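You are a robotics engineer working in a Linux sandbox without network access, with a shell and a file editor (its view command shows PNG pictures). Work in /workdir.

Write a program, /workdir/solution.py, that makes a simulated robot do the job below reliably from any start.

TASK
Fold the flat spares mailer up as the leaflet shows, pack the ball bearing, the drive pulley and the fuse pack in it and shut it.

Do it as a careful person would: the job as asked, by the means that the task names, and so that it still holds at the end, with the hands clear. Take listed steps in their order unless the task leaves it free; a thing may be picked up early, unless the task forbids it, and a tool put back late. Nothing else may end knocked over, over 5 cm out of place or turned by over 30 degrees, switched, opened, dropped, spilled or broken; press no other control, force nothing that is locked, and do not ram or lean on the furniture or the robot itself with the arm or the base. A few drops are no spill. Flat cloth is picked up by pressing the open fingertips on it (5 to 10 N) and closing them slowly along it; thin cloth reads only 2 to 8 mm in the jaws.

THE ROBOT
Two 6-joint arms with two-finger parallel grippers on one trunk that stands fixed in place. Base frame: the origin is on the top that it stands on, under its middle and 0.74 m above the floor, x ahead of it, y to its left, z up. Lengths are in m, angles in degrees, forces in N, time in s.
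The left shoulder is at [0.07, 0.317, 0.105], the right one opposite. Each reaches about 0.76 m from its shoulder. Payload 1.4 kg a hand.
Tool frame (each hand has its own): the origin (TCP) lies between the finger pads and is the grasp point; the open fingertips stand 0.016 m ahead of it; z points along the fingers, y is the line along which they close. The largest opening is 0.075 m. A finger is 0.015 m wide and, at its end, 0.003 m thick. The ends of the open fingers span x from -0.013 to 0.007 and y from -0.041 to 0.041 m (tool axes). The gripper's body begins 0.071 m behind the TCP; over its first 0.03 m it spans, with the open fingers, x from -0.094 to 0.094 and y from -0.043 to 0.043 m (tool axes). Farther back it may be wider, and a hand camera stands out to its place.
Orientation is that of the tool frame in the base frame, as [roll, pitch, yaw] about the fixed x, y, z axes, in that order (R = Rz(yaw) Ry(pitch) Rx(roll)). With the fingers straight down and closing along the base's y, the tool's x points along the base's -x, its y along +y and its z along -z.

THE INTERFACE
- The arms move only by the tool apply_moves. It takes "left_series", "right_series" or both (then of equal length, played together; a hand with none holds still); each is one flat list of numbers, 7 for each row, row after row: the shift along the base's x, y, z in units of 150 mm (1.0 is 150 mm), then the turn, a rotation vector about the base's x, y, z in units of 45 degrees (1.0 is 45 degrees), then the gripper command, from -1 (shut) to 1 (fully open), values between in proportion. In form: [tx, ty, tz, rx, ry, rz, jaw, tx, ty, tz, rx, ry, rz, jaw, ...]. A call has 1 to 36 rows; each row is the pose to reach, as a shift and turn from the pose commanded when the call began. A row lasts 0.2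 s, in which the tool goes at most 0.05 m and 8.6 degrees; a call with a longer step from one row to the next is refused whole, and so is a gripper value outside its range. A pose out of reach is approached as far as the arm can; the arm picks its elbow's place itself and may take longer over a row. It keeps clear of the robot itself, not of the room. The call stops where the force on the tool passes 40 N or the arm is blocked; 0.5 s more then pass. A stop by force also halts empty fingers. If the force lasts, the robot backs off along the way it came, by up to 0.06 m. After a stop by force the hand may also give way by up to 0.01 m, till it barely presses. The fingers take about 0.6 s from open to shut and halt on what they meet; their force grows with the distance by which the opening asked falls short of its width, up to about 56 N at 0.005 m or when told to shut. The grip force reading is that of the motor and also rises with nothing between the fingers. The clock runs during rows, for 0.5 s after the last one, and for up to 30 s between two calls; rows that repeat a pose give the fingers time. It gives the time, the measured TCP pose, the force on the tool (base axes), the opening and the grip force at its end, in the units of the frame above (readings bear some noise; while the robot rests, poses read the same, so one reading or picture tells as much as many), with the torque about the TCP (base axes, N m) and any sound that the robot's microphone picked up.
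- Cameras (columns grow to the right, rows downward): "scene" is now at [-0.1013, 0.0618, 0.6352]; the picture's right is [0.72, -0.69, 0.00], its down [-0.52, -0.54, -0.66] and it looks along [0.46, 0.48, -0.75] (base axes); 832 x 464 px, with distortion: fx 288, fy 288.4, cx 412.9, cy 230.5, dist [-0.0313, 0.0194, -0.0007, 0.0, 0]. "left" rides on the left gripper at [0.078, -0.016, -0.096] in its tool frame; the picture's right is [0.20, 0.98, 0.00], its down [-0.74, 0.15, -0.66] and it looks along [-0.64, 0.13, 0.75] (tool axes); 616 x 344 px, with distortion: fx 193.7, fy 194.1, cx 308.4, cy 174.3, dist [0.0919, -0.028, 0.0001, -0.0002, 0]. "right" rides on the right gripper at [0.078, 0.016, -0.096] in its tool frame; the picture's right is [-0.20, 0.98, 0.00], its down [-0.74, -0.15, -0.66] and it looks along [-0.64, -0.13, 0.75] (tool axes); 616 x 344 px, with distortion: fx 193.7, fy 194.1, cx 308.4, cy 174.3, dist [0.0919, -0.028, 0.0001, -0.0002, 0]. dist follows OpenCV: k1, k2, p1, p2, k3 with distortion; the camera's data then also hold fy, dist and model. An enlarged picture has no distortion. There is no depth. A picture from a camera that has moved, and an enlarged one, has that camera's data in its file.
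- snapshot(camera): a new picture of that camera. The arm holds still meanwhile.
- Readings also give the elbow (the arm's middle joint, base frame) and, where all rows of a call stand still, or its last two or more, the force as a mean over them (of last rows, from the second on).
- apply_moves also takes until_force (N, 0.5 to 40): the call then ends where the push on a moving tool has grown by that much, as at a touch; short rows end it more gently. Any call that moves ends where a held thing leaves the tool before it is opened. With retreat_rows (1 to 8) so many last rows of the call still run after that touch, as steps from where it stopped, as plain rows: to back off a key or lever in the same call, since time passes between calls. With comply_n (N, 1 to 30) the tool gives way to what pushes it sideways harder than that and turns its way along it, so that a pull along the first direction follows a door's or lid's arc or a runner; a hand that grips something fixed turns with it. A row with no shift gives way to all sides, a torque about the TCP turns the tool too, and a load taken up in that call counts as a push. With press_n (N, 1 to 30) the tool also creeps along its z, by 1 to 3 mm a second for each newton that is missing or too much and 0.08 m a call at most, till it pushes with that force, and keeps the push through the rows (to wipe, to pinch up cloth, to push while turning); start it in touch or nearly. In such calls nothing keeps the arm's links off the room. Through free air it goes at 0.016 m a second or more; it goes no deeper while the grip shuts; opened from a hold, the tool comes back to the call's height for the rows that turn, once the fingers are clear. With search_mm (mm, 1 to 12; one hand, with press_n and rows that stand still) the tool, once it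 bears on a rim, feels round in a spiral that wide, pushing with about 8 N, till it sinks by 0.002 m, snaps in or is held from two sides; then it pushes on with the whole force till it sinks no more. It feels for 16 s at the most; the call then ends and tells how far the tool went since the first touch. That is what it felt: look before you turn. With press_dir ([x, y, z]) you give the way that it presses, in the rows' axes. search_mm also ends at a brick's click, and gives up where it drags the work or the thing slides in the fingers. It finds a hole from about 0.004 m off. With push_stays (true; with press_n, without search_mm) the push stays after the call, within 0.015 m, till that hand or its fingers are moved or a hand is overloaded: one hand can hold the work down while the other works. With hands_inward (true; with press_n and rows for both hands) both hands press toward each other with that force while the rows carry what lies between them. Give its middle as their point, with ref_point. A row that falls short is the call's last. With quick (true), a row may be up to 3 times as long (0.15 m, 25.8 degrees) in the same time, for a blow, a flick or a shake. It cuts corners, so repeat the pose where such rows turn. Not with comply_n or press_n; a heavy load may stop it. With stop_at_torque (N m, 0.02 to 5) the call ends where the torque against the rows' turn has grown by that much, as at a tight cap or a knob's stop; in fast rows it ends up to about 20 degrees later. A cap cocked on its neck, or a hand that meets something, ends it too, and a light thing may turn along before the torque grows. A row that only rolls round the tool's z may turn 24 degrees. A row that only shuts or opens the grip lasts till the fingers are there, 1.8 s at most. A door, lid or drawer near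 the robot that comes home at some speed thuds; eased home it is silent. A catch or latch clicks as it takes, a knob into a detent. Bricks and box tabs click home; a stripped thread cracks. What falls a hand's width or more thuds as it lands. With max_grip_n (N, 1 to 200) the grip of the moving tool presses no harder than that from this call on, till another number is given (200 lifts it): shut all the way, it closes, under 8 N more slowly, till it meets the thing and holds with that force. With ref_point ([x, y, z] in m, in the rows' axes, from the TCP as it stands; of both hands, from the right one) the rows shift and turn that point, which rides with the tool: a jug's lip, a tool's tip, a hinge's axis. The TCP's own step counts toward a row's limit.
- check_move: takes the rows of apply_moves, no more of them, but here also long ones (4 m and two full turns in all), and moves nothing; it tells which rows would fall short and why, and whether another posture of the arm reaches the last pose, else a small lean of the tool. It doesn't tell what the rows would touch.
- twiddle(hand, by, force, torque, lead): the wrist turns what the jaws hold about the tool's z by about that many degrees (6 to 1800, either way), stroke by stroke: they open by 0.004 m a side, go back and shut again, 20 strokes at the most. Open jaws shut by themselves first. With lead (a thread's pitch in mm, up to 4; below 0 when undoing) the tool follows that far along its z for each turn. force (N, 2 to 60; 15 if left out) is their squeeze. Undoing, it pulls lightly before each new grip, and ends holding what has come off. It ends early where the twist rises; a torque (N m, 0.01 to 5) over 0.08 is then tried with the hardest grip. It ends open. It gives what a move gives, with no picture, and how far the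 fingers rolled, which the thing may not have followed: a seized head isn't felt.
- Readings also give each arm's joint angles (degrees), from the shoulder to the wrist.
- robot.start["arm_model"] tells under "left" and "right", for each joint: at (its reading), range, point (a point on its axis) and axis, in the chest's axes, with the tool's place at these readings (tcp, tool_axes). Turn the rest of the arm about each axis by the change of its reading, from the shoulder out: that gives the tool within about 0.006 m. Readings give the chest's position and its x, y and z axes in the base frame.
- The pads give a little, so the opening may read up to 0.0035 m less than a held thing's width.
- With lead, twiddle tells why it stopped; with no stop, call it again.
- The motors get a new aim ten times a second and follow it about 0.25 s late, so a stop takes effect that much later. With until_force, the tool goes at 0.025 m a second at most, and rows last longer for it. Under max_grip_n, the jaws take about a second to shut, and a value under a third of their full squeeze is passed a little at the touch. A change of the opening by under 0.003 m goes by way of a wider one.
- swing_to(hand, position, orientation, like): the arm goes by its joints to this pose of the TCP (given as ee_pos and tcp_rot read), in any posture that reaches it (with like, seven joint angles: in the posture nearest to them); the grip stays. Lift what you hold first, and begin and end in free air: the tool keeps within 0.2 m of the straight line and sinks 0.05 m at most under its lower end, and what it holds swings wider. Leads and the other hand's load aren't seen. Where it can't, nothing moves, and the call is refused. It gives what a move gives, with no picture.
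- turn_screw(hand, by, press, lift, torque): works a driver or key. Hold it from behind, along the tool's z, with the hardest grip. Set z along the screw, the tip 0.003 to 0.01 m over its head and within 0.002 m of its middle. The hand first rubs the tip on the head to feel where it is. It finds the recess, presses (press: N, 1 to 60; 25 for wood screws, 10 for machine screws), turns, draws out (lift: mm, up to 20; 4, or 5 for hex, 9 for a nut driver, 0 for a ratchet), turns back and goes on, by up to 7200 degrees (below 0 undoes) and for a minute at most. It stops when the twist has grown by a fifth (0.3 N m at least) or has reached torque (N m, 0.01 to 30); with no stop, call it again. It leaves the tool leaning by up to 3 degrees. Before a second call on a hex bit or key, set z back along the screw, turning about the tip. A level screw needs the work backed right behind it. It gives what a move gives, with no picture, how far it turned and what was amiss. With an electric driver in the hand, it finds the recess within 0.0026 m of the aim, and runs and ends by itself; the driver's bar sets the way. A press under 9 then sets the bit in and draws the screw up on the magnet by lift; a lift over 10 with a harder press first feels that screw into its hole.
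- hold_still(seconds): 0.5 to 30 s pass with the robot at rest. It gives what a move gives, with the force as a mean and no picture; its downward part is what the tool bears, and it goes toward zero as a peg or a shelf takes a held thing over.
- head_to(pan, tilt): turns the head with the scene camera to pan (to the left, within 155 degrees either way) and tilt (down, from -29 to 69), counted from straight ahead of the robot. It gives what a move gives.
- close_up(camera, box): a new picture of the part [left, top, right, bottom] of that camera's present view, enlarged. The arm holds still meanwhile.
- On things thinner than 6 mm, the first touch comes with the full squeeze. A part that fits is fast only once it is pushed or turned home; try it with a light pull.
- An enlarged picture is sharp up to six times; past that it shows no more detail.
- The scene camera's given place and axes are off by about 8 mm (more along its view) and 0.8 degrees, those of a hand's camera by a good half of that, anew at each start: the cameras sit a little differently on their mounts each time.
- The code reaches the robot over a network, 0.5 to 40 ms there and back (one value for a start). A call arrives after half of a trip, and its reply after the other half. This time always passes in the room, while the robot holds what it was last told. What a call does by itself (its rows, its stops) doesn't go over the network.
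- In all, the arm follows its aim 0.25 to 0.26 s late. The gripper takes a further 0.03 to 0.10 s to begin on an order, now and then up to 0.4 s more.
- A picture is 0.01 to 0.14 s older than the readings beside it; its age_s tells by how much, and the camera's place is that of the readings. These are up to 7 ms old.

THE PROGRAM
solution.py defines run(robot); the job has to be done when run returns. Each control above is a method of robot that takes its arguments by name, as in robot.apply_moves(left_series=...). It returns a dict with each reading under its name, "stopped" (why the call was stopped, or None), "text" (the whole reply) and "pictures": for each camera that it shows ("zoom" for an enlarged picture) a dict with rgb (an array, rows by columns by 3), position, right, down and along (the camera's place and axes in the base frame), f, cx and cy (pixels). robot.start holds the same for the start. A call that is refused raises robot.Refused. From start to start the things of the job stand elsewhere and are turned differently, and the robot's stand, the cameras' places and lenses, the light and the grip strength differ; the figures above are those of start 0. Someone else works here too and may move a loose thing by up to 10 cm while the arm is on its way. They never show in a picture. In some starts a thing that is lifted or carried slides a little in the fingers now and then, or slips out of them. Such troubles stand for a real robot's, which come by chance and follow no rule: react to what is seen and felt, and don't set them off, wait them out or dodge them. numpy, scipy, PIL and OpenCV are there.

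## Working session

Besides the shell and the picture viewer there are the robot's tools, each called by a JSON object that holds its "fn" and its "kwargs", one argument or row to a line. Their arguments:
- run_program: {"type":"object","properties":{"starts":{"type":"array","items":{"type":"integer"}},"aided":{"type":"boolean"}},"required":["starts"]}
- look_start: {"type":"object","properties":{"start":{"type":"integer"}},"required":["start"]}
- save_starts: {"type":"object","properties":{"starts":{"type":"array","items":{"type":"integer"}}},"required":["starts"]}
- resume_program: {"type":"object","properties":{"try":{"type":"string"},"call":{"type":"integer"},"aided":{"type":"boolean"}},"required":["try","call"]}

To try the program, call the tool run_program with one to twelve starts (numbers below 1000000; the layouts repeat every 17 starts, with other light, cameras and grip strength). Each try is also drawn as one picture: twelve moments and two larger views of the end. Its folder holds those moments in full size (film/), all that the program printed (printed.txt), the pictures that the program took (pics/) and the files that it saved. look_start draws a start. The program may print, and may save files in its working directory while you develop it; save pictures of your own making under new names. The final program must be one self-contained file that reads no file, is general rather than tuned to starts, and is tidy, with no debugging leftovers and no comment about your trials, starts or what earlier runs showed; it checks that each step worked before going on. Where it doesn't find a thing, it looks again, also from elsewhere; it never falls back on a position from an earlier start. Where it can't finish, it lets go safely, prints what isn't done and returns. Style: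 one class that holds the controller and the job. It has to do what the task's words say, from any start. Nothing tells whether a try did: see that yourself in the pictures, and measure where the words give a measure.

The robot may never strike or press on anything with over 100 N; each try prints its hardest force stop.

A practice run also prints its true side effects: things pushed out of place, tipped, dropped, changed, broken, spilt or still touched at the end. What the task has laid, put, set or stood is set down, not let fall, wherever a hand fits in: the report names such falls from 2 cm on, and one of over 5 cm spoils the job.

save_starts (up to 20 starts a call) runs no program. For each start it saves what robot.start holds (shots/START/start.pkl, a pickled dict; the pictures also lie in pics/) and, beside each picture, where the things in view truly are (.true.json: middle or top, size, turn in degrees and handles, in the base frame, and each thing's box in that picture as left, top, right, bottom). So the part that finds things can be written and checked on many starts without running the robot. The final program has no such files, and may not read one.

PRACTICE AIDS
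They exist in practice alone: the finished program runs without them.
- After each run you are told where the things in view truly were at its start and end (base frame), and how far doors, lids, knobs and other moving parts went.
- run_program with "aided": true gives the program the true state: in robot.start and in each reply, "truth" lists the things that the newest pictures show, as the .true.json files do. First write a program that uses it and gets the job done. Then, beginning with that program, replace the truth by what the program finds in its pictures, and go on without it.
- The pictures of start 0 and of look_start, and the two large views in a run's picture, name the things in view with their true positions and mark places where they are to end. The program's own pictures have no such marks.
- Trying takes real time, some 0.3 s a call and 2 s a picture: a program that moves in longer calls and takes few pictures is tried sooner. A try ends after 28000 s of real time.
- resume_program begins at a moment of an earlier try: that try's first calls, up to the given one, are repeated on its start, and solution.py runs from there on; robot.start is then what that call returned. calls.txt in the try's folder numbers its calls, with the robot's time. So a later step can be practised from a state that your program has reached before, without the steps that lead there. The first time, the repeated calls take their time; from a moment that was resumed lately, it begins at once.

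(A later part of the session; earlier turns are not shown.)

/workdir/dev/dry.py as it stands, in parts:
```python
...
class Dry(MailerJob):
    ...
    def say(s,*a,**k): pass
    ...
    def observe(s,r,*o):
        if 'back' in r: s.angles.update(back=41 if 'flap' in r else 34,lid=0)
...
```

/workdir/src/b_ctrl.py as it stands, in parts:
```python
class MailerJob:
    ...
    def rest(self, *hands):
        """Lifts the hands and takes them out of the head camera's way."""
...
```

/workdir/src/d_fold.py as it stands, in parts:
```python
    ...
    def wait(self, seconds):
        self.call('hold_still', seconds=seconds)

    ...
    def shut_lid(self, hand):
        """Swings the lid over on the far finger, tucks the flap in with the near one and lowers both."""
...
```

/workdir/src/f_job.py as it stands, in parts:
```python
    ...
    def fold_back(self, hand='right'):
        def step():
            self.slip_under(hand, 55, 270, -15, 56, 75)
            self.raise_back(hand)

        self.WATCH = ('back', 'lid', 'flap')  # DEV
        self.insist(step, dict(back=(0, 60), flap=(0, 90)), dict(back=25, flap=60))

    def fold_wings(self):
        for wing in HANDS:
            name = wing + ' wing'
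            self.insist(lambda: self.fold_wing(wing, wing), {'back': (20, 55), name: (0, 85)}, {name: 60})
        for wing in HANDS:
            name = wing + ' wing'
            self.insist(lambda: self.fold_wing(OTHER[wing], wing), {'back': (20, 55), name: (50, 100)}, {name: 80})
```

```bash
cd /workdir && cat src/b_ctrl.py src/c_blank.py
```

```text
class MailerJob:
    """The robot's controller and the job."""

    def __init__(self, robot):
        self.robot = robot
        self.reading = robot.start
        self.errors = {hand: np.zeros(len(ERROR_SPREAD)) for hand in HANDS}
        self.sightings = {hand: [] for hand in HANDS}
        self.fingertips = {hand: [] for hand in HANDS}
        self.lag = {hand: JOINT_LAG.copy() for hand in HANDS}
        self.trim = {hand: np.zeros((2, 6)) for hand in HANDS}
        self.jaw = {hand: OPEN for hand in HANDS}
        self.point = {hand: np.zeros(3) for hand in HANDS}
        self.command, self.aim, self.way, self.force, self.mount = {}, {}, {}, {}, {}
        self.adopt_reading()
        self.head_error = np.zeros(6)
        self.overview = None
        self.carrying = False
        self.clicks = 0
        self.place = None
        self.angles = dict.fromkeys(CREASES, 0.0)

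    # ------------------------------------------------------------ arms

    def call(self, control, **arguments):
        reply = getattr(self.robot, control)(**arguments)
        if 'left_ee_pos' in reply:
            self.reading = reply
        self.clicks += sum(line.count('click') for line in reply['text'].splitlines() if 'heard' in line)
        return reply

    def read_pose(self, hand):
        """Fingertip pose as the motors tell it."""
        axes = Rotation.from_euler('xyz', self.reading[hand + '_tcp_rot'], degrees=True).as_matrix()
        return frame(1e3 * vec(*self.reading[hand + '_ee_pos']) + axes @ TCP_TO_TIP, axes)

    def joints(self, hand):
        return inverse(hand, self.read_pose(hand))

    def opening(self, hand):
        return 1e3 * self.reading[hand + '_opening']

    def play(self, hand):
        return np.tanh(5 * (self.command[hand] - self.joints(hand)))

    def adopt_reading(self):
        """Takes the arms' present posture as their command, as the robot does at a stop."""
        for hand in HANDS:
            self.command[hand] = self.aim[hand] = self.joints(hand)
            self.way[hand], self.force[hand] = np.zeros(6), np.zeros(3)
        self.adrift = set(HANDS)

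    def tip(self, hand):
        """Where the hand's working point is."""
        q = self.joints(hand) - LINK_FLEX * self.bend(hand)
        return apply(arm_pose(hand, q, self.errors[hand], self.play(hand)), self.point[hand])

    def bend(self, hand):
        return deflection(hand, self.aim[hand], self.force[hand], self.point[hand])

    def target(self, hand):
        """Pose that the hand's working point is meant to have."""
        return arm_pose(hand, self.aim[hand], self.errors[hand]) @ frame(self.point[hand])

    def solve(self, hand, position, axes, point=(0, 0, 0)):
        """Joint readings at which a point of the tool truly has this pose."""
        errors = self.errors[hand]
        q = inverse(hand, np.linalg.inv(base_shift(hand, errors)) @ frame(position - axes @ point, axes))
        return q - errors[:6] - sag(hand, q - errors[:6])

    def room(self, hand, legs):
        """How near to a joint's end these legs take the arm."""
        return min(joint_margin(self.solve(hand, leg['to'], leg['axes'], leg.get('point', (0, 0, 0)))) for leg in legs)

    def leg(self, hand, to=None, axes=None, jaw=None, force=None, point=None, speed=60, swing=False, rows=1):
        """One leg of a path: the rows it needs, and its joints, jaw and force at a share of the way.

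        `point` is the tool point that goes to `to` and pushes with `force`; it stays in use afterwards.
        A swing goes by the joints, without dipping, and eases in and out; other legs are straight.
        """
        if point is not None:
            self.point[hand] = vec(*point)
        start, q0, jaw0, force0 = self.target(hand), self.aim[hand], self.jaw[hand], self.force[hand]
        to = start[:3, 3] if to is None else to
        axes = start[:3, :3] if axes is None else axes
        jaw = jaw0 if jaw is None else jaw
        force = force0 if force is None else vec(*force)
        shift, turn = to - start[:3, 3], rotvec(axes @ start[:3, :3].T)
        q1 = self.solve(hand, to, axes, self.point[hand])
        if joint_margin(q1) < min(-5, joint_margin(q0)) or q1[2] < 10:
            raise Failed(f'the {hand} hand cannot reach {np.round(to)}')
        need = [rows, abs(jaw - jaw0) / 25, norm((force - force0) * (1, 1, 0.4)) / 2.5]
        if swing:
            need += [1 + norm(shift) / 30, 1 + norm(turn) / 5.3, 1 + abs(q1 - q0).max() / 6]
        else:
            need += [norm(shift) / (0.2 * speed), norm(turn) / 6]

        def at(share):
            if swing:
                eased = share ** 2 * (3 - 2 * share)
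                pose = arm_pose(hand, q0 + (q1 - q0) * eased, self.errors[hand]) @ frame(self.point[hand])
                dip = max(0, start[2, 3] + eased * shift[2] - pose[2, 3])
                for rise in np.linspace(dip, 0, 9):
                    q = self.solve(hand, pose[:3, 3] + (0, 0, rise), pose[:3, :3], self.point[hand])
                    if joint_margin(q) > 0:
                        break
            else:
                q = self.solve(hand, start[:3, 3] + share * shift, rot(*share * turn) @ start[:3, :3],
                               self.point[hand])
            return q, jaw0 + share * (jaw - jaw0), force0 + share * (force - force0)

        return int(np.ceil(max(need))), at

    def lead(self, hand):
        """Joint command that brings the soft, rubbing joints to their aim with the wanted push."""
        way, (below, above) = self.way[hand], self.lag[hand] + self.trim[hand]
        friction = (above + below) / 2 + way * ((above - below) / 2 + JOINT_PLAY)
        return self.aim[hand] + friction + (1 + LINK_FLEX) * self.bend(hand)

    def move(self, **paths):
        """Moves the hands along their paths (a leg, or a list of legs), leg by leg together."""
        paths = {hand: [path] if isinstance(path, dict) else path for hand, path in paths.items()}
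        rows = {hand: [] for hand in paths}
        for legs in zip_longest(*paths.values(), fillvalue={}):
            plans = {hand: self.leg(hand, **leg) for hand, leg in zip(paths, legs)}
            count = max(need for need, _ in plans.values())
            for hand, (_, at) in plans.items():
                for i in range(count):
                    q, self.jaw[hand], self.force[hand] = at((i + 1) / count)
                    self.way[hand] = (self.way[hand] + (q - self.aim[hand]) / 0.12).clip(-1, 1)
                    self.trim[hand] *= np.exp(-abs(q - self.aim[hand]).max() / 12)
                    self.aim[hand] = q
                    rows[hand].append((self.lead(hand), self.jaw[hand]))
        self.send(rows)

    def go(self, hand, *path, **leg):
        self.move(**{hand: list(path) or leg})

    def send(self, rows):
        """Plays rows of joint commands and jaw openings, splitting those that are too long."""
        def tcp(hand, q):
            return forward(hand, q.clip(JOINT_MIN + 0.2, JOINT_MAX - 0.2)) @ frame(-TCP_TO_TIP)

        fine, last = [], {hand: self.command[hand] for hand in rows}
        for row in zip(*rows.values()):
            steps = [between(tcp(hand, last[hand]), tcp(hand, q)) for hand, (q, _) in zip(rows, row)]
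            parts = 1 + int(max(max(norm(step[:3]) / 48, norm(step[3:]) / 8.3) for step in steps))
            fine += [{hand: (last[hand] + (q - last[hand]) * (i + 1) / parts, jaw)
                      for hand, (q, jaw) in zip(rows, row)} for i in range(parts)]
            last = {hand: q for hand, (q, _) in zip(rows, row)}
        while fine:
            series, batch = {}, fine[:36]
            for hand in batch[0]:
                origin, numbers = tcp(hand, self.command[hand]), []
                for row in batch:
                    self.command[hand], jaw = row[hand]
                    pose = tcp(hand, self.command[hand])
                    numbers += [*(pose - origin)[:3, 3] / 150, *rotvec(pose[:3, :3] @ origin[:3, :3].T) / 45,
                                np.clip(2 * jaw / OPEN - 1, -1, 1)]
                series[hand + '_series'] = [float(number) for number in numbers]
            reply = self.call('apply_moves', **series)
            gave_way = re.search(r'row (\d+).*held thing left', reply['stopped'] or '')
            if gave_way and not self.carrying:
                # Card that yields between the fingers ends a call too: take up the rows again.
                standing = {hand: (self.command[hand], self.jaw[hand]) for hand in HANDS}
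                self.command, self.adrift = {hand: self.joints(hand) for hand in HANDS}, set(HANDS)
                return self.send({hand: [row.get(hand, standing[hand]) for row in fine[int(gave_way[1]) - 1:]]
                                  for hand in HANDS})
            if reply['stopped'] or 'out of reach' in reply['text']:
                self.adopt_reading()
                raise Failed(reply['stopped'] or 'a hand fell short of its path')
            fine = fine[36:]

    def settle(self, *hands, within=0.8):
        """Trims hands in free air onto their aim, learning how far each joint lags."""
        for _ in range(3):
            rows = {}
            for hand in hands:
                q = self.joints(hand)
                miss = self.aim[hand] + JOINT_PLAY * self.way[hand] - q
                for joint in np.nonzero(abs(self.way[hand]) == 1)[0]:
                    side = int(self.way[hand][joint] > 0)
                    self.lag[hand][side, joint] += 0.15 * np.clip(miss[joint], -0.5, 0.5)
                    self.trim[hand][side, joint] += 0.85 * np.clip(miss[joint], -0.5, 0.5)
                if norm(self.tip(hand) - self.target(hand)[:3, 3]) > within:
                    self.way[hand] = np.where(abs(miss) > 0.1, np.sign(miss), self.way[hand])
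                    rows[hand] = [(self.lead(hand), self.jaw[hand])] * 2
            if not rows:
                return
            self.send(rows)

    def lift(self, hand, height):
        """Legs that end a hand's push and raise it to this height at least."""
        x, y, z = self.target(hand)[:3, 3]
        return [dict(force=(0, 0, 0)), dict(to=vec(x, y, max(z, height)), speed=120)]

    def rest(self, *hands):
        """Lifts the hands and takes them out of the head camera's way."""
        for hand in sorted(hands or HANDS, key=lambda hand: -self.target(hand)[2, 3]):
            spot = ARM_BASE[hand] + (185, 0, 0)
            if norm(self.target(hand)[:3, 3] - spot) > 1:
                self.go(hand, *self.lift(hand, 70), dict(to=spot, axes=pointing(), point=(0, 0, 0), swing=True))
            if hand in self.adrift:
                self.anchor(hand)

    def let_go(self):
        """Ends all pushes and grips, and takes the hands away."""
        self.move(**{hand: [dict(force=(0, 0, 0)), dict(jaw=min(OPEN, self.opening(hand) + 20), rows=3)]
                     for hand in HANDS})
        self.rest()

    def anchor(self, hand):
        """Rows count from the robot's own command; an absolute move makes that known again."""
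        tcp = forward(hand, self.command[hand]) @ frame(-TCP_TO_TIP)
        self.call('swing_to', hand=hand, position=(tcp[:3, 3] / 1e3).tolist(),
                  orientation=Rotation.from_matrix(tcp[:3, :3]).as_euler('xyz', degrees=True).tolist())
        self.adrift.discard(hand)

    # ------------------------------------------------------------ cameras

    def look(self, camera, box=None):
        """A new picture, with the camera's pose as well as it is known."""
        if box is None:
            picture = self.call('snapshot', camera=camera)['pictures'][camera]
        else:
            picture = self.call('close_up', camera=camera, box=[int(edge) for edge in box])['pictures']['zoom']
        axes = Rotation.from_matrix(np.array([picture[key] for key in ('right', 'down', 'along')]).T)
        told = frame(1e3 * vec(*picture['position']), axes.as_matrix())
        if camera == 'scene':
            pose = told @ nudge(self.head_error)
        else:
            self.mount[camera] = np.linalg.inv(self.read_pose(camera)) @ told
            pose = self.camera_pose(camera, self.joints(camera), self.play(camera), self.errors[camera])
        return dict(rgb=np.asarray(picture['rgb'], np.float32), told=told, pose=pose,
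                    focal=vec(picture['f'], picture.get('fy', picture['f'])),
                    centre=vec(picture['cx'], picture['cy']), dist=picture.get('dist', (0, 0)))

    def camera_pose(self, hand, q, play, errors):
        return arm_pose(hand, q, errors, play) @ self.mount[hand] @ nudge(errors[12:18])

    def look_at(self, points):
        """An enlarged picture of these points from the head."""
        pixels = project(self.overview, points)
        size = vec(*self.overview['rgb'].shape[1::-1])
        half = size / 2 * np.clip(((np.ptp(pixels, axis=0) + 24) / size).max(), 1 / 6, 0.99)
        middle = np.clip((pixels.min(0) + pixels.max(0)) / 2, half, size - 1 - half)
        return self.look('scene', [*(middle - half), *(middle + half)])

    def locate_blank(self):
        """Finds the flat blank from the head, and the head camera's error with it."""
        self.overview = self.look('scene')
        rough = search_blank(self.overview)
        view = self.look_at(apply(flat_frame(rough), OUTLINE))
        x, _, matches = fit_outline(
            view, lambda x: np.linalg.inv(flat_frame(rough + x[6:])) @ view['told'] @ nudge(x),
            vec(6, 6, 10, 0.6, 0.6, 0.6, 30, 30, 6), (24, 16, 10, 6, 4, 3))
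        if matches < 100:
            return False
        self.head_error, self.place = x[:6], rough + x[6:]
        self.overview['pose'] = self.overview['told'] @ nudge(self.head_error)
        return True

    def sight_blank(self, hand):
        """Measures the hand camera's pose on the flat blank and refits the arm's errors."""
        view = self.look(hand)
        if self.opening(hand) > 70:
            self.fingertips[hand] += [({**view, 'rgb': None}, *tip)
                                      for tip in find_fingertips(view, self.mount[hand], self.opening(hand))]
        guess = np.linalg.inv(flat_frame(self.place)) @ view['pose']
        fits = [fit_outline(view, lambda x: guess @ nudge(x), vec(20, 20, 20, 6, 6, 6), reaches)
                for reaches in ((36, 24, 16, 10, 6, 4, 3), (10, 6, 4, 3))]
        x, covariance, matches = max(fits, key=lambda fit: fit[2])
        self.note('sight', hand, x, matches)  # DEV
        if matches < 80:
            return False
        weight = np.linalg.cholesky(np.linalg.inv(covariance + np.diag(vec(0.7, 0.7, 0.7, 0.2, 0.2, 0.2) ** 2))).T
        self.sightings[hand].append((self.joints(hand), self.play(hand), view['pose'] @ nudge(x), weight))
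        self.fit_arm(hand)
        return True

    def fit_arm(self, hand):
        def misfit(errors):
            mount = self.mount[hand] @ nudge(errors[12:18])
            return np.concatenate(
                [weight @ between(seen, self.camera_pose(hand, q, play, errors))
                 for q, play, seen, weight in self.sightings[hand]]
                + [project(view, corner, mount) - pixel for view, corner, pixel in self.fingertips[hand]]
                + [errors / ERROR_SPREAD])

        self.errors[hand] = least_squares(misfit, self.errors[hand], loss='soft_l1', f_scale=2,
                                          x_scale=ERROR_SPREAD, max_nfev=12).x

    # ------------------------------------------------------------ the flat blank

    def at(self, x, y, z):
        """A point of the box frame in the base frame."""
        return apply(flat_frame(self.place), (x, y, z))

    def toward(self, x, y, z):
        return rot(z=self.place[2]) @ vec(x, y, z)

    def hold(self, hand, turn=0.0, lean=0.0, toward=90.0, tilt=0.0):
        """Tool axes against the box: headings count from the lid's side round to the other hand's.

        `tilt` then swings the fingers toward the lid.
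        """
        side = SIDE[hand]
        return rot(z=self.place[2]) @ rot(x=tilt) @ rot(z=90) @ pointing(side * turn, lean, side * toward)

    def arms_offset(self):
        """How far the place where the head sees the hands at work lies from where their motors tell."""
        spot = vec(*WORK_SPOT[:2], 20)
        return np.mean([spot - forward(hand, self.solve(hand, spot, pointing(0, 20, 90 * SIDE[hand])))[:3, 3]
                        for hand in HANDS], 0) * (1, 1, 0)

    def drag_blank(self):
        """Slides and turns the blank under the fingertips to the work spot."""
        for _ in range(10):
            if not self.locate_blank():
                raise Failed('the blank is not to be seen')
            middle = apply(flat_frame(self.place), BLANK_MIDDLE)
            shift = apply(flat_frame(WORK_SPOT), BLANK_MIDDLE) + self.arms_offset() - middle
            turn = wrap(WORK_SPOT[2] - self.place[2])
            self.say('drag', shift, turn)  # DEV
            if norm(shift) < 12 and abs(turn) < 4:
                return
            turn /= np.ceil(abs(turn) / 72 + 1e-6)
            tracks = self.drag_tracks(middle, shift, turn) if norm(shift) < 90 else {}
            if len(tracks) < 2:
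                tracks = self.drag_tracks(middle, shift, 0)
            self.drag_along(tracks)
            self.rest()
        raise Failed('the blank would not come to the work spot')

    def drag_tracks(self, middle, shift, turn):
        """For each hand that can follow it, the track of a spot on its side of the blank."""
        centre = min((self.at(0, y, CARD) for y in range(-55, 60, 10)), key=lambda p: abs(p[0] - 270))
        tracks = {}
        for hand in HANDS:
            spot = centre + rot(z=-turn / 2) @ vec(0, -100 * SIDE[hand], 0)
            track = [middle + share * shift + rot(z=share * turn) @ (spot - middle) for share in np.linspace(0, 1, 7)]
            axes = pointing(20 * SIDE[hand], 15, 75 * SIDE[hand])
            if all(joint_margin(self.solve(hand, p, axes)) > 8 and 140 < norm((p - ARM_BASE[hand])[:2]) < 480
                   for p in track):
                tracks[hand] = track, axes
        if not tracks:
            raise Failed('the blank is out of reach')
        return tracks

    def drag_along(self, tracks):
        self.move(**{hand: dict(to=track[0] + (0, 0, 55), axes=axes, swing=True)
                     for hand, (track, axes) in tracks.items()})
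        if not all([self.sight_blank(hand) for hand in tracks]):
            return
        paths = {}
        for hand, (track, _) in tracks.items():
            pulls = [2.8 * unit(b - a) + (0, 0, -5) for a, b in zip(track, track[1:])]
            paths[hand] = [dict(to=track[0] + (0, 0, 12), jaw=0, swing=True), dict(to=track[0], speed=25),
                           dict(force=(0, 0, -5), rows=2), dict(force=pulls[0])]
            paths[hand] += [dict(to=p, force=pull) for p, pull in zip(track[1:], pulls)] + [dict(rows=2)]
        self.move(**paths)
        for _ in range(3):
            behind = {hand: (track[-1] - self.tip(hand)) * (1, 1, 0) for hand, (track, _) in tracks.items()}
            if max(map(norm, behind.values())) < 4:
                break
            self.move(**{hand: dict(to=self.target(hand)[:3, 3] + gap.clip(-15, 15)) for hand, gap in behind.items()})
        self.move(**{hand: dict(to=self.tip(hand), force=(0, 0, -3)) for hand in tracks})

    def calibrate(self):
        """Learns both arms' errors by looking at the blank from poses like those of the work."""
        self.sightings = {hand: [] for hand in HANDS}
        for x, y, z, *hold in CALIBRATION_POSES:
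            self.move(**{hand: dict(to=self.at(SIDE[hand] * x, y, z), axes=self.hold(hand, *hold), jaw=0, swing=True)
                         for hand in HANDS})
            self.settle(*HANDS, within=9)
            for hand in HANDS:
                self.sight_blank(hand)
        if min(len(self.sightings[hand]) for hand in HANDS) < 5:
            raise Failed('the hand cameras do not make out the blank')
```

```bash
cd /workdir && cat src/d_fold.py src/f_job.py dev/hook.py dev/mk.py dev/dry.py dev/x.py
```

```text
    # ------------------------------------------------------------ folding

    def panel(self, name, angle=None):
        """Takes a panel's points from the flat blank to the base frame, with its own crease at this angle."""
        return flat_frame(self.place) @ folding(name, self.angles if angle is None else {**self.angles, name: angle})

    def wait(self, seconds):
        self.call('hold_still', seconds=seconds)

    def hold_down(self, hand, x, y, force=22, hold=(10, 22), z=CARD, point=(0, 0, 0)):
        """Presses the mailer onto the bench at a point on the hand's own side."""
        spot = self.at(SIDE[hand] * x, y, z)
        self.go(hand, *self.lift(hand, 70),
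                dict(to=vec(*spot[:2], 70), axes=self.hold(hand, *hold), jaw=0, point=point, swing=True),
                dict(to=spot + (0, 0, 12)), dict(to=spot, speed=25), dict(force=(0, 0, -force)))

    def hold_wall(self, hand, y=-15, force=10):
        """Holds the mailer down by a finger laid across the top of a side, clear of the other hand's work."""
        self.hold_down(hand, 92, y, force, hold=(0, 70), z=50, point=(0, -6 * SIDE[hand], -14))

    def pry_side(self, hand):
        """Lifts a side by the friction on its cut edge till it keeps a gap to the bench."""
        side, name = SIDE[hand], hand + ' side'
        self.hold_down(OTHER[hand], 78, 0, 21)
        self.go(hand, to=self.at(side * 147, 0, 14), axes=self.hold(hand, 0, 5), point=(0, -39 * side, 0),
                jaw=OPEN, swing=True)
        self.settle(hand)
        self.go(hand, dict(to=self.at(side * 144, 0, -0.5), speed=20), dict(rows=2))
        self.move(**{hand: dict(to=self.at(side * 141, 0, 0), force=self.toward(-14 * side, 0, -2)),
                     OTHER[hand]: dict(force=self.toward(9 * side, 0, -21))})
        self.say('in', h=HANDS)  # DEV
        path = []
        for angle in range(0, 29, 4):
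            pose = self.panel(name, angle)
            path.append(dict(to=apply(pose, (side * 141, 0, 0.5)), axes=self.hold(hand, 0, 5 - angle / 4),
                             force=pose[:3, :3] @ (-14 * side, 0, min(5, 0.4 * angle)), speed=20))
        self.go(hand, *path)
        self.say('pried', h=hand)  # DEV
        self.wait(6)
        self.say('held', h=hand)  # DEV
        self.move(**{hand: [dict(force=(0, 0, 0)), dict(to=self.at(side * 152, 0, 22))],
                     OTHER[hand]: dict(force=self.toward(2 * side, 0, -21))})
        self.go(OTHER[hand], *self.lift(OTHER[hand], 25))

    def raise_side(self, hand):
        side, name = SIDE[hand], hand + ' side'
        self.hold_down(OTHER[hand], 35, 0, 22)
        self.say('rests')  # DEV
        self.go(hand, to=self.at(side * 152, 0, 12), axes=self.hold(hand, 0, 58), swing=True)
        self.settle(hand)
        self.go(hand, dict(to=self.at(side * 146, 0, 1), speed=20), dict(to=self.at(side * 125, 0, 1), speed=20))
        self.say('under', h=hand)  # DEV

        def push(angle, force):
            pose = self.panel(name, angle)
            return dict(to=apply(pose, (side * (125 + angle / 30), 0, -0.4)), force=pose[:3, 2] * force)

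        self.go(hand, *[push(angle, 5 if angle < 60 else 3.5) for angle in range(15, 136, 10)])
        self.WATCH = (name, hand + ' back ear')  # DEV
        self.trace(hand, name, push(142, 9), push(149, 11.5))
        self.wait(12)
        self.say('over', h=hand)  # DEV
        self.go(hand, push(140, 4), *[push(angle, 0) for angle in range(125, 60, -20)])
        self.angles.update({name: 88.0, hand + ' front ear': -22.0, hand + ' back ear': -22.0})

    def grip_pose(self, name, angle, spot, along, thumb):
        """Leg to a grip on a panel: the tips at `spot`, the fingers along one way, their straight edges another."""
        pose = self.panel(name, angle)
        along = unit(vec(*along))
        across = unit(np.cross(along, thumb))
        return dict(to=apply(pose, spot), axes=pose[:3, :3] @ np.array([np.cross(across, along), across, along]).T)

    def pinch_fold(self, hand, name, x, y, slants, first, most, last):
        """Pinches an ear or a wing at x, y from its outer edge, bends it too far, and lets go where it stays.

        Of the fingers' slants toward the base's middle, it takes the first that leaves the joints room.
        """
        def grip(angle, slant, out=0):
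            along = unit(vec(-np.sign(x), -np.sign(y) * slant, 0))
            return self.grip_pose(name, angle, vec(x, y, CARD / 2) - out * along, along, (0, -np.sign(y), 0))

        slant = max(slants, key=lambda slant: min(7, self.room(
            hand, [grip(first, slant, 38), grip(first, slant), grip(most, slant), grip(last, slant, 38)])))
        self.go(hand, **grip(first, slant, 38), jaw=66, point=(0, 0, 0), swing=True)
        self.go(hand, grip(first, slant), dict(jaw=0, rows=7), dict(rows=2))
        self.say('pinched', slant, h=hand)  # DEV
        if self.opening(hand) < 1:
            raise Failed(f'the fingers missed the {name}')
        self.go(hand, *[grip(angle, slant) for angle in np.linspace(first, most, 13)[1:]])
        self.wait(9)
        self.say('over', h=hand)  # DEV
        self.angles[name] = min(last, 0.59 * most)
        self.go(hand, *[grip(angle, slant) for angle in np.linspace(most, last, 7)[1:]],
                dict(jaw=26, rows=3), grip(last, slant, 38))

    def side_grip(self, hand, angle, y, depth):
        """Leg that sets the fingers astride the hand's own side, this far below its top."""
        side = SIDE[hand]
        return self.grip_pose(hand + ' side', angle, (side * (139.7 - depth), y, CARD / 2), (-side, 0, 0), (0, -1, 0))

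    def fold_ear(self, hand, end):
        """Folds an ear in while the other hand holds its own side, leant out of the way."""
        name, other, way = f'{hand} {end} ear', OTHER[hand], 1 if end == 'back' else -1

        def holder(angle, depth=18):
            return self.side_grip(other, angle, -30 * way, depth)

        self.go(other, dict(holder(85, -20), jaw=50, point=(0, 0, 0), swing=True), holder(85), dict(jaw=0, rows=4),
                holder(66))
        self.angles[hand + ' side'] = 83.0
        self.pinch_fold(hand, name, SIDE[hand] * 123, 100 * way, (0, 0.05, 0.1, 0.15, 0.2),
                        self.angles[name] + 20, 157, 93 + way)
        self.rest(hand)
        self.go(other, holder(91), dict(jaw=25, rows=3), holder(91, -20))

    def front_pose(self, wall, roll):
        """Takes the inner wall's points to the base frame, for the front wall's angle and the roll over it."""
        return flat_frame(self.place) @ folding('inner', dict(front=wall, top=roll / 2, inner=roll / 2))

    def slip_under(self, hand, x, y, turn, lean, toward):
        """Lays a finger under a flat panel at x, y while the other hand lifts that end of the mailer."""
        side, other = SIDE[hand], OTHER[hand]

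        def grip(depth):
            return self.side_grip(other, 90, 10 * np.sign(y), depth)

        raised = dict(to=grip(24)['to'] + (0, 0, 34), axes=rot(*self.toward(7 * np.sign(y), 0, 0)) @ grip(24)['axes'])
        self.move(**{other: dict(**grip(-25), jaw=50, point=(0, 0, 0), swing=True),
                     hand: dict(to=self.at(side * (x + 44), y, 40), axes=self.hold(hand, turn, lean - 8 * (y < 0), toward),
                                jaw=OPEN, point=(0, -39 * side * np.sign(y), 0), swing=True)})
        self.move(**{other: [grip(24), dict(jaw=0, rows=5), raised], hand: dict(to=self.at(side * (x + 44), y, 6))})
        self.say('lifted', h=HANDS)  # DEV
        self.go(hand, to=self.at(side * x, y, 5), axes=self.hold(hand, turn, lean, toward), speed=40)
        self.go(other, {**grip(24), 'speed': 30}, dict(jaw=25, rows=3), grip(-25))
        self.say('down', h=HANDS)  # DEV

    def raise_front(self, hand, most=100):
        """Raises the front wall on one finger, then pinches the inner wall and breaks its crease."""
        side = SIDE[hand]
        self.hold_down(OTHER[hand], 40, 18, 20, hold=(90, 35, 90, -12))

        def push(wall):
            pose = self.front_pose(wall, 12)
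            return dict(to=apply(pose, (side * 64, -144, min(-1, wall / 4 - 15))), force=3 * pose[:3, 2],
                        axes=self.hold(hand, 165 - wall * 5 / 6, 52 - wall / 6))

        def grip(wall, roll, force=0, depth=26):
            self.angles.update(front=wall, top=min(12, roll / 2))
            leg = self.grip_pose('inner', roll - self.angles['top'], (side * 60, depth - 168.4, CARD / 2),
                                 (-0.7 * side, 1, 0), (side, 0, 0))
            return dict(leg, force=-force * self.panel('front')[:3, 2])

        self.go(hand, *[push(wall) for wall in range(10, 81, 10)],
                dict(grip(85, 0), point=(0, 0, 0), jaw=10), dict(jaw=0, rows=4))
        self.say('pinched', h=hand)  # DEV
        self.go(hand, *[grip(85 - roll / 2, roll, min(5, roll / 10)) for roll in np.linspace(0, most, 6)[1:]])
        self.wait(5)
        self.say('over', h=hand)  # DEV
        self.go(hand, grip(40, 75, 2), grip(45, 52), dict(jaw=25, rows=3), grip(45, 52, depth=-15))
        self.angles.update(front=43, top=1, inner=53)
        self.say('free', h=hand)  # DEV

    def roll_front(self, hand):
        """Sweeps the inner wall over the ears with the far finger and squeezes its tabs home."""
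        def fingers(near, far, z, push=0, press=0):
            return dict(to=self.at(SIDE[hand] * 50, (near + far) / 2, z), jaw=far - near, speed=40,
                        axes=self.hold(hand, 90, 30), force=self.toward(0, push, -press))

        self.go(hand, *self.lift(hand, 105), dict(fingers(-134, -130, 105), swing=True), fingers(-134, -130, 68))
        self.trace(hand, 'base', fingers(-102, -98, 80, 2), fingers(-80, -64, 78, 2, 2), fingers(-82, -39, 70, 2, 5),
                   fingers(-81, -38, 55, -1, 9), fingers(-79, -38, 42, -2, 10), fingers(-75, -38, 28, -2, 8),
                   fingers(-72, -40, 14, 0, 4))
        if self.tip(hand)[2] > 26:
            raise Failed('the inner wall does not go down')
        self.trace(hand, 'base', fingers(-71, -49, 12), fingers(-66, -66, 12), dict(rows=5))
        self.say('squeezed', h=hand)  # DEV
        self.angles.update(front=90, top=85, inner=95, **{side + ' side': 89 for side in HANDS})
        self.clicks = 0
        self.hold_down(OTHER[hand], 45, -63, 28, hold=(0, 15), z=54)
        for jaw in (12, 0, 14, 0, 13, 0, 16):
            self.trace(hand, 'base', dict(jaw=jaw, rows=5))
            if self.clicks > 1:
                break
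        self.go(OTHER[hand], *self.lift(OTHER[hand], 80))
        self.go(hand, jaw=30, rows=3)

    def raise_back(self, hand):
        """Raises the back wall and the lid on a finger under the flap, then pinches the flap and folds it."""
        side = SIDE[hand]
        self.hold_down(OTHER[hand], 25, 0, 20, hold=(90, 35, 90, 9))

        def carry(wall):
            self.angles.update(back=wall, lid=6)
            pose = self.panel('flap')
            return dict(to=apply(pose, (side * 55, 270, min(-1, (wall - 84) / 6))), force=1.5 * pose[:3, 2],
                        axes=self.hold(hand, 1.17 * wall - 15, 56 + wall / 9, 75 + 0.17 * wall))

        def grip(wall, flap, out=0):
            self.angles.update(back=wall, lid=3, flap=flap)
            return self.grip_pose('flap', flap, (side * (55 + out), 270, CARD / 2), (-3.5 * side, -1, 0), (0, -1, 0))

        self.trace(hand, 'flap', *[carry(wall) for wall in np.linspace(12, 86, 7)])
        self.go(hand, dict(grip(88, 0), point=(0, 0, 0), jaw=10, speed=40), dict(jaw=0, rows=4))
        self.say('pinched', h=hand)  # DEV
        self.wait(6)
        self.trace(hand, 'flap', *[dict(grip(np.interp(flap, (10, 50, 138), (72, 52, 36)), flap), force=(0, 0, 0))
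                                   for flap in np.linspace(10, 138, 9)])
        self.wait(8)
        self.go(hand, grip(40, 120), grip(44, 100), grip(46, 82), dict(jaw=25, rows=3), grip(46, 82, 45))

    def fold_wing(self, hand, wing):
        if hand == wing:
            self.pinch_fold(hand, wing + ' wing', SIDE[wing] * 108, 185, (-0.05, -0.1, 0, -0.15, -0.2), 22, 119, 70)
        else:
            over = dict(to=self.at(SIDE[hand] * 90, 60, 150), axes=self.hold(hand, 0, 35, 0), swing=True)
            self.go(hand, over)
            self.pinch_fold(hand, wing + ' wing', SIDE[wing] * 104, 157, (-0.17, -0.1, -0.25, -0.05), 96, 150, 96)
            self.go(hand, over)

    def shut_lid(self, hand):
        """Swings the lid over on the far finger, tucks the flap in with the near one and lowers both."""
        side, other, first = SIDE[hand], OTHER[hand], dict(self.angles)

        def push(wall, lid, force):
            self.angles.update(back=wall, lid=lid)
            pose = self.panel('lid')
            x, gap, drag, lean = (np.interp(wall + lid, (35, 90, 120, 145), values) for values in (
                (62, 58, 52, 48), (-15, -1, -2, -3), (0, 0, -0.2, -0.4), (58, 62, 50, 35)))
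            return dict(to=apply(pose, (side * x, 200, gap)), axes=self.hold(hand, min(90, wall + lid), lean),
                        jaw=OPEN, point=(0, -39 * side, 0), force=force * pose[:3, :3] @ (0, drag, 1))

        def tuck(lid, jaw, tilt, force=2.5):
            self.angles.update(back=90, lid=lid)
            pose, axes = self.panel('lid'), self.hold(hand, 90, 35, 90, tilt)
            return dict(to=apply(pose, (side * 48, 201, -4)) + side * (jaw / 2 + 1.5) * axes[:, 1], axes=axes, jaw=jaw,
                        point=(0, 0, 0), force=force * pose[:3, 2], speed=30, rows=2)

        self.hold_wall(other, -48, 20)
        behind = push(first['back'] - 5, first['lid'], 0)
        self.go(hand, dict(behind, to=behind['to'] + self.toward(55 * side, 0, 5), swing=True), behind)
        self.trace(hand, 'lid', *[push(first['back'] + share * (90 - first['back']), first['lid'] + 6 * share, 2.3 * share)
                        for share in (0.25, 0.5, 0.75, 1)],
                *[push(90, lid, 2.5) for lid in (20, 30, 40) if lid > first['lid'] + 6],
                tuck(50, OPEN, 10), tuck(55, OPEN, 20), tuck(57, 52, 20), tuck(62, 51, 20))
        self.go(other, dict(force=(0, 0, 0)), dict(to=self.at(-125 * side, -45, 54)))
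        self.trace(hand, 'lid', tuck(68, 52, 20, 3), tuck(71, 52, 20, 3.5), tuck(74, 52, 18, 4), tuck(77, 54, 14, 4),
                tuck(79, OPEN, 5, 4.5), tuck(81, OPEN, 0, 4.5))
        self.angles.update(back=90, lid=88, flap=90)

    # ------------------------------------------------------------ the job

    def observe(self, ranges, *others):
        """Finds the mailer anew, and the angles of these creases between their bounds.

        Where the picture doesn't bear out the angles expected, the search also begins from the others.
        """
        guesses = [self.angles, *({**self.angles, **other} for other in others)]
        points = np.vstack([apply(flat_frame(self.place) @ folding(name, guess), EDGES[name][0])
                            for name in PANELS for guess in guesses])
        fits = []
        for slide, margin in ((32, vec(12, 0, 0)), (100, vec(80, 80, 0))):
            view = self.look_at(np.vstack([points - margin, points + margin]))
            for guess in guesses:
                if not fits or fits[-1][2] < 0.95:
                    fits.append(fit_mailer(view, self.place, guess, ranges, slide))
                    self.compare(*fits[-1], ranges)  # DEV
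            place, angles, borne = max(fits, key=lambda fit: fit[2])
            if borne > 0.9:
                break
        if borne < 0.7:
            raise Failed('the mailer is not to be made out')
        self.place = place
        self.angles.update({name: angles[name] for name in ranges})

    def insist(self, step, ranges, least, *others):
        """Repeats a step till the picture shows the creases folded as far as `least` asks."""
        for tries_left in range(3, -1, -1):
            before = dict(self.angles)
            wanting = [name for name, angle in least.items() if before[name] < angle]
            if not wanting:
                return
            if not tries_left:
                raise Failed(f'the {wanting[0]} does not stay folded')
            if tries_left < 3 and ONCE: raise Failed('once')  # DEV
            try:
                step()
            except Failed as trouble:
                print(f'Folding the {wanting[0]} was cut short: {trouble}')
                self.let_go()
            self.rest()
            self.observe(ranges, before, *others)

    def fold_sides(self):
        for hand in HANDS:
            self.pry_side(hand)
        self.rest()
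        self.observe({})
        for hand in HANDS:
            self.insist(lambda: self.raise_side(hand), 
                        {hand + ' side': (0, 95), hand + ' front ear': (-50, 5), hand + ' back ear': (-50, 5)},
                        {hand + ' side': 78})

    def fold_ears(self):
        for hand in HANDS[::-1]:
            for end in ('back', 'front'):
                name = f'{hand} {end} ear'
                self.insist(lambda: self.fold_ear(hand, end), {**STANDING_SIDES, name: (-50, 110)}, {name: 87})

    def fold_front(self, hand='right'):
        def lift_front():
            self.slip_under(hand, 64, -144, 165, 52, 90)
            self.raise_front(hand)

        def roll():
            self.hold_down(OTHER[hand], 40, 18, 20, hold=(90, 35, 90, -12))
            self.roll_front(hand)

        self.WATCH = ('front', 'top', 'inner', 'right front ear', 'right side')  # DEV
        self.insist(lift_front, dict(front=(0, 70), inner=(0, 75)), dict(front=30, inner=40))
        self.insist(roll, dict(front=(30, 92), top=(0, 90), inner=(40, 125)), dict(front=84),
                    dict(front=53, top=31, inner=74))

    def fold_back(self, hand='right'):
        def step():
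            self.slip_under(hand, 55, 270, -15, 56, 75)
            self.raise_back(hand)

        self.WATCH = ('back', 'lid', 'flap')  # DEV
        self.insist(step, dict(back=(0, 60), flap=(0, 90)), dict(back=25, flap=60))

    def fold_wings(self):
        for wing in HANDS:
            name = wing + ' wing'
            self.insist(lambda: self.fold_wing(wing, wing), {'back': (20, 55), name: (0, 85)}, {name: 60})
        for wing in HANDS:
            name = wing + ' wing'
            self.insist(lambda: self.fold_wing(OTHER[wing], wing), {'back': (20, 55), name: (50, 100)}, {name: 80})


import pickle,json,base64,zlib,time,traceback
np.set_printoptions(precision=1,suppress=True,linewidth=200)
W=dict;ONCE=True;L,R_='left','right'
class Dev(MailerJob):
    def __init__(s,robot):
        s.n=0;s.T={};super().__init__(robot)
        if STATE:
            d=pickle.loads(zlib.decompress(base64.b64decode(STATE)));s.__dict__.update(d)
            if s.overview: s.overview['rgb']=np.zeros((464,832,3),np.float32)
        s.tr(robot.start)
    def tr(s,r):
        for t in r.get('truth') or []: s.T[t['name'].replace('flat spares mailer ','')]=t
        N=[t['name'][19:] for t in r.get('truth') or []]
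        if 'lid' in N and 'back wall' not in N and 'back wall' in s.T:
            t=s.T['lid'];d=vec(*t['centre'])-t['pivot'];s.T['back wall']['now']=float(np.degrees(np.arctan2(d[2],d@np.cross((0,0,1),t['axis'])))%360-t['now'])
    def call(s,c,**k):
        r=super().call(c,**k);s.n+=1;s.tr(r)
        if c=='apply_moves':
            for l in r['text'].split('\n'):
                if not l.startswith(('clock','left_','right_','chest','head','left joints','right joints','stops so far')): s.out(f'  >>{s.n} '+l[:200])
        with open('log.jsonl','a') as f: f.write(json.dumps({'n':s.n,'c':c,'r':{k:v for k,v in r.items() if k not in('pictures','text','truth')},'T':s.T,**{k:{h:list(v) for h,v in getattr(s,k).items()} for k in('aim','command','way','force')}})+'\n')
        return r
    def out(s,l):
        if not QUIET: print(l)
        with open('say.txt','a') as f: f.write(l+'\n')
    def note(s,*a):
        with open('say.txt','a') as f: f.write(f'  ({s.n}) '+' '.join(' '.join(f'{x:.1f}' if isinstance(x,float) else str(x) for x in a).split())+'\n')
    def look(s,camera,box=None):
        v=super().look(camera,box)
        cv2.imwrite(f'v{s.n:03d}.png',v['rgb'][...,::-1].astype(np.uint8))
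        pickle.dump({**v,'rgb':None,'camera':camera,'state':s.state()},open(f'v{s.n:03d}.pkl','wb'));return v
    def state(s):
        d={k:v for k,v in s.__dict__.items() if k!='robot'};d['reading']={k:v for k,v in s.reading.items() if k not in('pictures','text','truth','arm_model')}
        if s.overview: d['overview']={**s.overview,'rgb':None}
        return d
    NAMES={'front':'front wall','top':'wall top','inner':'inner wall','back':'back wall','flap':'lid flap','left wing':'left lid wing','right wing':'right lid wing'}
    def tang(s): return {k:s.T[s.NAMES.get(k,k)]['now'] for k in CREASES}
    def traw(s):
        a=s.tang();P=np.array([apply(folding(k,a),(c[1],c[2],1.6)) for k,c in CREASES.items()]);Q=1e3*np.array([s.T[s.NAMES.get(k,k)]['pivot'] for k in CREASES])
        i=[0,1,2,3,4,5,6,7];m=s.T['flat spares mailer']
        return least_squares(lambda x:(apply(flat_frame(x),P[i])-Q[i])[:,:2].ravel(),[m['centre'][0]*1e3,m['centre'][1]*1e3,m['yaw']],loss='cauchy').x
    def tie(s): s.link=flat_frame(s.place)@np.linalg.inv(flat_frame(s.traw()))
    def tplace(s):
        f=s.link@flat_frame(s.traw());return vec(f[0,3],f[1,3],heading(f[:,0]))
    def true(s): s.place=s.tplace();s.angles=s.tang()
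    def trace(s,h,name,*path):
        o=''
        for l in path:
            try: s.go(h,l)
            except Failed: s.say(o);raise
            p=s.box(s.tip(h));F=rot(z=-s.place[2])@s.reading[h+"_force"];a=s.tang();q=apply(np.linalg.inv(flat_frame(s.tplace())@folding(name,a)),s.tip(h))
            o+=f'{q[0]:.0f},{q[1]:.1f},{q[2]:.1f} F{F[0]:.0f},{F[1]:.0f},{F[2]:.0f} '+'/'.join(f'{a[k]:.0f}' for k in (s.WATCH or [name]))+' ;'+str(s.n)+' '
        s.say(o)
    WATCH=()
    def compare(s,place,angles,borne,ranges):
        sh=lambda k:''.join(w[0] for w in k.split()) if ' ' in k else k
        if not s.T: return s.out(f'  obs {place} {borne:.2f} '+' '.join(f'{sh(k)}{angles[k]:.0f}' for k in ranges))
        t=s.tang();s.out(' '.join((f'  obs{s.n} {place} err{place-s.tplace()} {borne:.2f} '+' '.join(f'{sh(k)}={t[k]:.0f}{angles[k]-t[k]:+.0f}' for k in ranges)).split()))
    def observe(s,*r): super().observe(*r);s.keep()
    def keep(s):
        with open('states.pkl','ab') as f: pickle.dump(s.state(),f)
    def track(s,h,miss,extra):
        I=lambda v:','.join(f'{x:.0f}' for x in rot(z=-s.place[2])@v)
        o=f'{s.n}: e{I(miss)} F{I(s.force[h])} '+('/'.join(f'{s.tang()[k]:.0f}' for k in s.WATCH) if s.T else '')
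        s.out(o) if s.WATCH else s.note(o)
    def box(s,p): return apply(np.linalg.inv(flat_frame(s.place)),p)
    def pic(s,m=150,y0=-150,y1=150,z=60): return s.look_at([s.at(x,y,zz) for x in(-m,m) for y in(y0,y1) for zz in(0,z)])
    def say(s,*a,h=()):
        o=f'[{s.n}] '+' '.join(f'{x:.1f}' if isinstance(x,float) else str(x) for x in a)
        for k in ([h] if isinstance(h,str) else h): o+=f' {k[0]}:{s.box(s.tip(k))} F{np.round(rot(z=-s.place[2])@s.reading[k+"_force"]).astype(int)} o{s.opening(k):.0f}'
        m=s.T.get('flat spares mailer')
        if m: o+=f' | {m["centre"][0]*1e3:.0f},{m["centre"][1]*1e3:.0f},{m["centre"][2]*1e3:.0f},{m["yaw"]:.0f},{m["tilt"]} '+' '.join(''.join(w[0] for w in k.split())+f'={t["now"]:.0f}' for k,t in sorted(s.T.items()) if 'now' in t and abs(t['now']-getattr(s,'was',{}).get(k,0))>0.7)
        s.was={k:(t['now'] if abs(t['now']-getattr(s,'was',{}).get(k,0))>0.7 else getattr(s,'was',{}).get(k,0)) for k,t in s.T.items() if 'now' in t}
        s.out(' '.join(o.split()).replace('[ ','[').replace(' ]',']'))
        with open('states.pkl','ab') as f: pickle.dump(s.state(),f)
def run(robot):
    s=Dev(robot)
    try: main(s)
    except Failed as e: s.say('FAILED',str(e)[:150],h=HANDS if s.place is not None else ());print('FAILED',s.n,str(e)[:100])
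    s.say('end t=',s.reading['clock'])
import sys,glob,pickle,zlib,base64,os
# mk.py exp.py [run call]
s=''.join(open(f).read() for f in sorted(glob.glob('/workdir/src/[a-y]_*.py')));st=None
if len(sys.argv)>2:
    f=open(glob.glob(f'/workdir/runs/{sys.argv[2]}*')[0]+'/states.pkl','rb')
    while f.peek(1):
        d=pickle.load(f)
        if d['n']==int(sys.argv[3]): st=base64.b64encode(zlib.compress(pickle.dumps(d))).decode()
    assert st
open('/workdir/solution.py','w').write(s+open('/workdir/dev/hook.py').read()+open(sys.argv[1]).read()+f'\nQUIET={bool(os.environ.get("Q"))}\nSTATE={st!r}\n')
# dry.py x.py run call : kinematic dry run with clearances
exec(open('/workdir/dev/env.py').read());exec(open('/workdir/dev/clr.py').read());W=dict;ONCE=True;L='left'
class Dry(MailerJob):
    def __init__(s,st): s.angles=dict.fromkeys(CREASES,0.);s.trim={h:np.zeros((2,6)) for h in HANDS};s.__dict__.update(st);s.SWEEP=[{}];s.rows={h:[] for h in HANDS};s.t=0
    def call(s,c,**k): s.t+=k.get('seconds',0)
    def settle(s,*a,**k): s.t+=2
    def joints(s,h): return s.aim[h]
    def tip(s,h): return s.target(h)[:3,3]+.01
    def opening(s,h): return max(2,s.jaw[h])
    def lead(s,h):
        s.rows[h].append((s.aim[h],s.jaw[h]));return super().lead(h)
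    def send(s,rows):
        n=max(map(len,s.rows.values()));s.t+=.2*n+.5
        w=clearance(s,[{h:s.rows[h][i] if s.rows[h] else (s.aim[h],s.jaw[h]) for h in HANDS} for i in list(range(0,n,2))+[n-1]])
        for h in rows:
            q=min((q for q,_ in rows[h]),key=joint_margin);s.command[h]=rows[h][-1][0]
            if joint_margin(q)<8: w[h+' q']=q.round()
        f=sys._getframe()
        while f.f_code.co_name in('send','move','go'): f=f.f_back
        old=getattr(s,'old',{});s.old=dict(w);w={k:v for k,v in w.items() if k not in old or ' q' in k or v<old[k]-2}
        if w: print(f.f_code.co_name,str({h[0]:s.box(s.target(h)[:3,3]).round().tolist() for h in rows}).replace('.0','').replace(' ',''),*[f'{k}={v}' for k,v in w.items()])
        s.rows={h:[] for h in HANDS}
    def box(s,p): return apply(np.linalg.inv(flat_frame(s.place)),p)
    def say(s,*a,**k): pass
    note=pic=true=tie=track=say
    clicks=0
    def observe(s,r,*o):
        if 'back' in r: s.angles.update(back=41 if 'flap' in r else 34,lid=0)
    def trace(s,h,n,*p): s.go(h,*p)
exec(open(sys.argv[1]).read());s=Dry(states(sys.argv[2])[int(sys.argv[3])])
if len(sys.argv)>4: s.place=vec(*eval(sys.argv[4]))
main(s);print('dry time',round(s.t))


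def main(s):
    s.fold_sides();s.fold_ears();s.fold_front();s.fold_back();s.fold_wings();s.shut_lid('right');s.rest();s.observe(dict(lid=(40,96)));s.wait(20)
    print('DONE')
```

```bash
cd /workdir && cat > dev/x.py <<'E'


def main(s):
    s.angles.update(front=89,top=85,inner=95);s.observe({})
    s.fold_back();s.fold_wings();s.say('folded');s.shut_lid('right');s.rest();s.observe(dict(lid=(40,96)));s.wait(30);s.say('a');s.wait(30);s.say('b')
    print('DONE')
E
python3 dev/dry.py dev/x.py 068 200 | grep -v "^[a-z_]* {[^}]*}\( [lr]f:[a-z]*=[0-9]\)*$"; tail -8 runs/068*/say.txt; cat dev/clr.py dev/env.py
```

```text
raise_back {'r':[100,170,152]} rb:rw=6 rf:lid=1 rf:rw=1
DONE
dry time 267
[194] 57,-64.1,7.9 F-4,6,-1 90/70/110/90/89 ;194 | 298,24,2,-91,0 iw=110
  >>195 heard: click, click
[195] 57,-64.1,8.0 F-3,3,-2 90/86/95/90/89 ;195 | 298,24,2,-91,0 iw=95 wt=86
obs200 [279.1 30.5 -89.6] err[-0.2 -0.2 -0.3] 0.92 front=89-8 top=84-44 inner=95+51
obs200 [281.7 29.9 -89.5] err[ 2.4 -0.7 -0.2] 0.90 front=89-1 top=84-96 inner=95-52
obs200 [279.3 30.1 -89.6] err[ 0.1 -0.5 -0.2] 0.92 front=89-7 top=84-42 inner=95+25
[200] FAILED once l:[-269.8 -31.6 106.9] F[1 1 -3] o0 r:[330.7 -34.4 105.7] F[-2 0 -4] o30 | 298,24,2,-91,0 wt=84
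[200] end t= 568.2 | 298,24,2,-91,0

from scipy.spatial import cKDTree
def _grid(x,y,z,n=8):
    g=np.stack(np.meshgrid(*[np.linspace(a,b,max(2,int(abs(b-a)/n)+1)) for a,b in(x,y,z)]),-1).reshape(-1,3)
    return g[np.isin(g[:,0],x)|np.isin(g[:,1],y)|np.isin(g[:,2],z)]
_SPH=unit(np.random.RandomState(0).randn(150,3))
_FING=np.array([(x,y,-d) for d in np.arange(0,88,3.) for x in np.linspace(-4-min(d,75),6,int(min(d,75)/4)+3) for y in(0,2+.29*d)])
def cloud(j,h,q,jaw):
    e=j.errors[h];pv,sp,P=arm_chain(h,q+e[:6]);B=base_shift(h,e);cy=16*SIDE[h]
    c={'f+':_FING+(0,jaw/2,0),'f-':_FING*(1,-1,1)-(0,jaw/2,0),'body':np.vstack([_grid((-94,6),(-52,52),(-117,-87)),_grid((-80,-8),(-36,36),(-160,-117))]),
       'cam':np.vstack([_grid((64,94),(cy-14,cy+14),(-128,-96)),*[vec(78,cy,-122)*(1-t)+vec(-10,cy,-150)*t+8*_SPH[:12] for t in np.linspace(0,1,12)]])}
    c={k:apply(B@P,v) for k,v in c.items()}
    c['arm']=apply(B,np.vstack([pv[4]+35*_SPH,pv[4]+60*sp[4]+36*_SPH,pv[3]+42*_SPH,*[pv[3]+(pv[2]-pv[3])*t+38*_SPH[:50] for t in np.linspace(0,1,8)]]))
    c['own']=apply(B,np.vstack([*[pv[1]+(pv[2]-pv[1])*t+45*_SPH[:80] for t in np.linspace(0,1,8)],*[pv[0]-(0,0,z)+45*_SPH for z in(0,30,60)]]))
    return c
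def _fill(p):
    p=np.array(p,np.float32);g=np.stack(np.meshgrid(*[np.arange(a,b,4.) for a,b in zip(p.min(0),p.max(0))]),-1).reshape(-1,2)
    g=np.vstack([g[[cv2.pointPolygonTest(p,tuple(map(float,x)),False)>=0 for x in g]],along_polygon(p,3)[0]]);return np.c_[g,np.full(len(g),1.6)]
_PAN={k:_fill(p) for k,p in PANELS.items() if k!='base'}
def clearance(j,rows,lim=18):
    worst={};TP={k:cKDTree(np.vstack([apply(flat_frame(j.place)@folding(k,{**j.angles,**a}),p) for a in getattr(j,'SWEEP',[{}])])) for k,p in _PAN.items()}
    def put(k,d):
        if d<worst.get(k,lim): worst[k]=round(float(d))
    for row in rows:
        c={h:cloud(j,h,*row[h]) for h in HANDS}
        for a,A in c['left'].items():
            t=cKDTree(A)
            for b,Bb in c['right'].items(): put(f'L{a}-R{b}',t.query(Bb,distance_upper_bound=lim)[0].min())
        for h in HANDS:
            t=cKDTree(c[h]['own'])
            for a in('body','cam','arm','f+','f-'):
                if a[0]!='f': put(f'{h[0]}{a}-bench',c[h][a][:,2].min()+8)
                if a!='arm': put(f'{h[0]}{a}-own',t.query(c[h][a],distance_upper_bound=lim)[0].min())
                for k,tp in TP.items():
                    d=tp.query(c[h][a],distance_upper_bound=8)[0].min()
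                    if d<(3 if a[0]=='f' else 8): put(f'{h[0]}{a[0]}:'+''.join(w[0] for w in k.split()) if ' ' in k else f'{h[0]}{a[0]}:{k}',d)
                put(f'{h[0]}{a}-mast',norm(c[h][a][:,:2]).min()-40)
    return worst
def gaps(j,h,q,jaw,parts=('body','cam','arm')):
    c=cloud(j,h,q,jaw);o={}
    for k,p in _PAN.items():
        t=cKDTree(apply(flat_frame(j.place)@folding(k,j.angles),p))
        for a in parts: o[a[:3]+':'+(''.join(w[0] for w in k.split()) if ' ' in k else k)]=t.query(c[a])[0].min()-1.6
    o['bench']=min(c[a][:,2].min() for a in parts)-3.2
    return o
import pickle,json,time,sys,glob
exec(''.join(open(f).read() for f in sorted(glob.glob('/workdir/src/[a-y]_*.py'))))
np.set_printoptions(precision=1,suppress=True,linewidth=200)
def rd(r): return glob.glob(f'/workdir/runs/{r}*')[0]
def log(r): return [json.loads(l) for l in open(rd(r)+'/log.jsonl')]
def job(state):
    j=MailerJob.__new__(MailerJob);j.__dict__.update(state);j.say=j.note=lambda *a,**k:print(*a);return j
def view(r,n):
    v=pickle.load(open(rd(r)+f'/v{n:03d}.pkl','rb'));v['rgb']=cv2.imread(rd(r)+f'/v{n:03d}.png')[...,::-1].astype(np.float32);return v,job(v['state'])
def states(r):
    f=open(rd(r)+'/states.pkl','rb');o={}
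    while f.peek(1): d=pickle.load(f);o[d['n']]=d
    return o
```

```bash
cd /workdir && Q=1 python3 dev/mk.py dev/x.py 068 200
```

```text
(no output)
```

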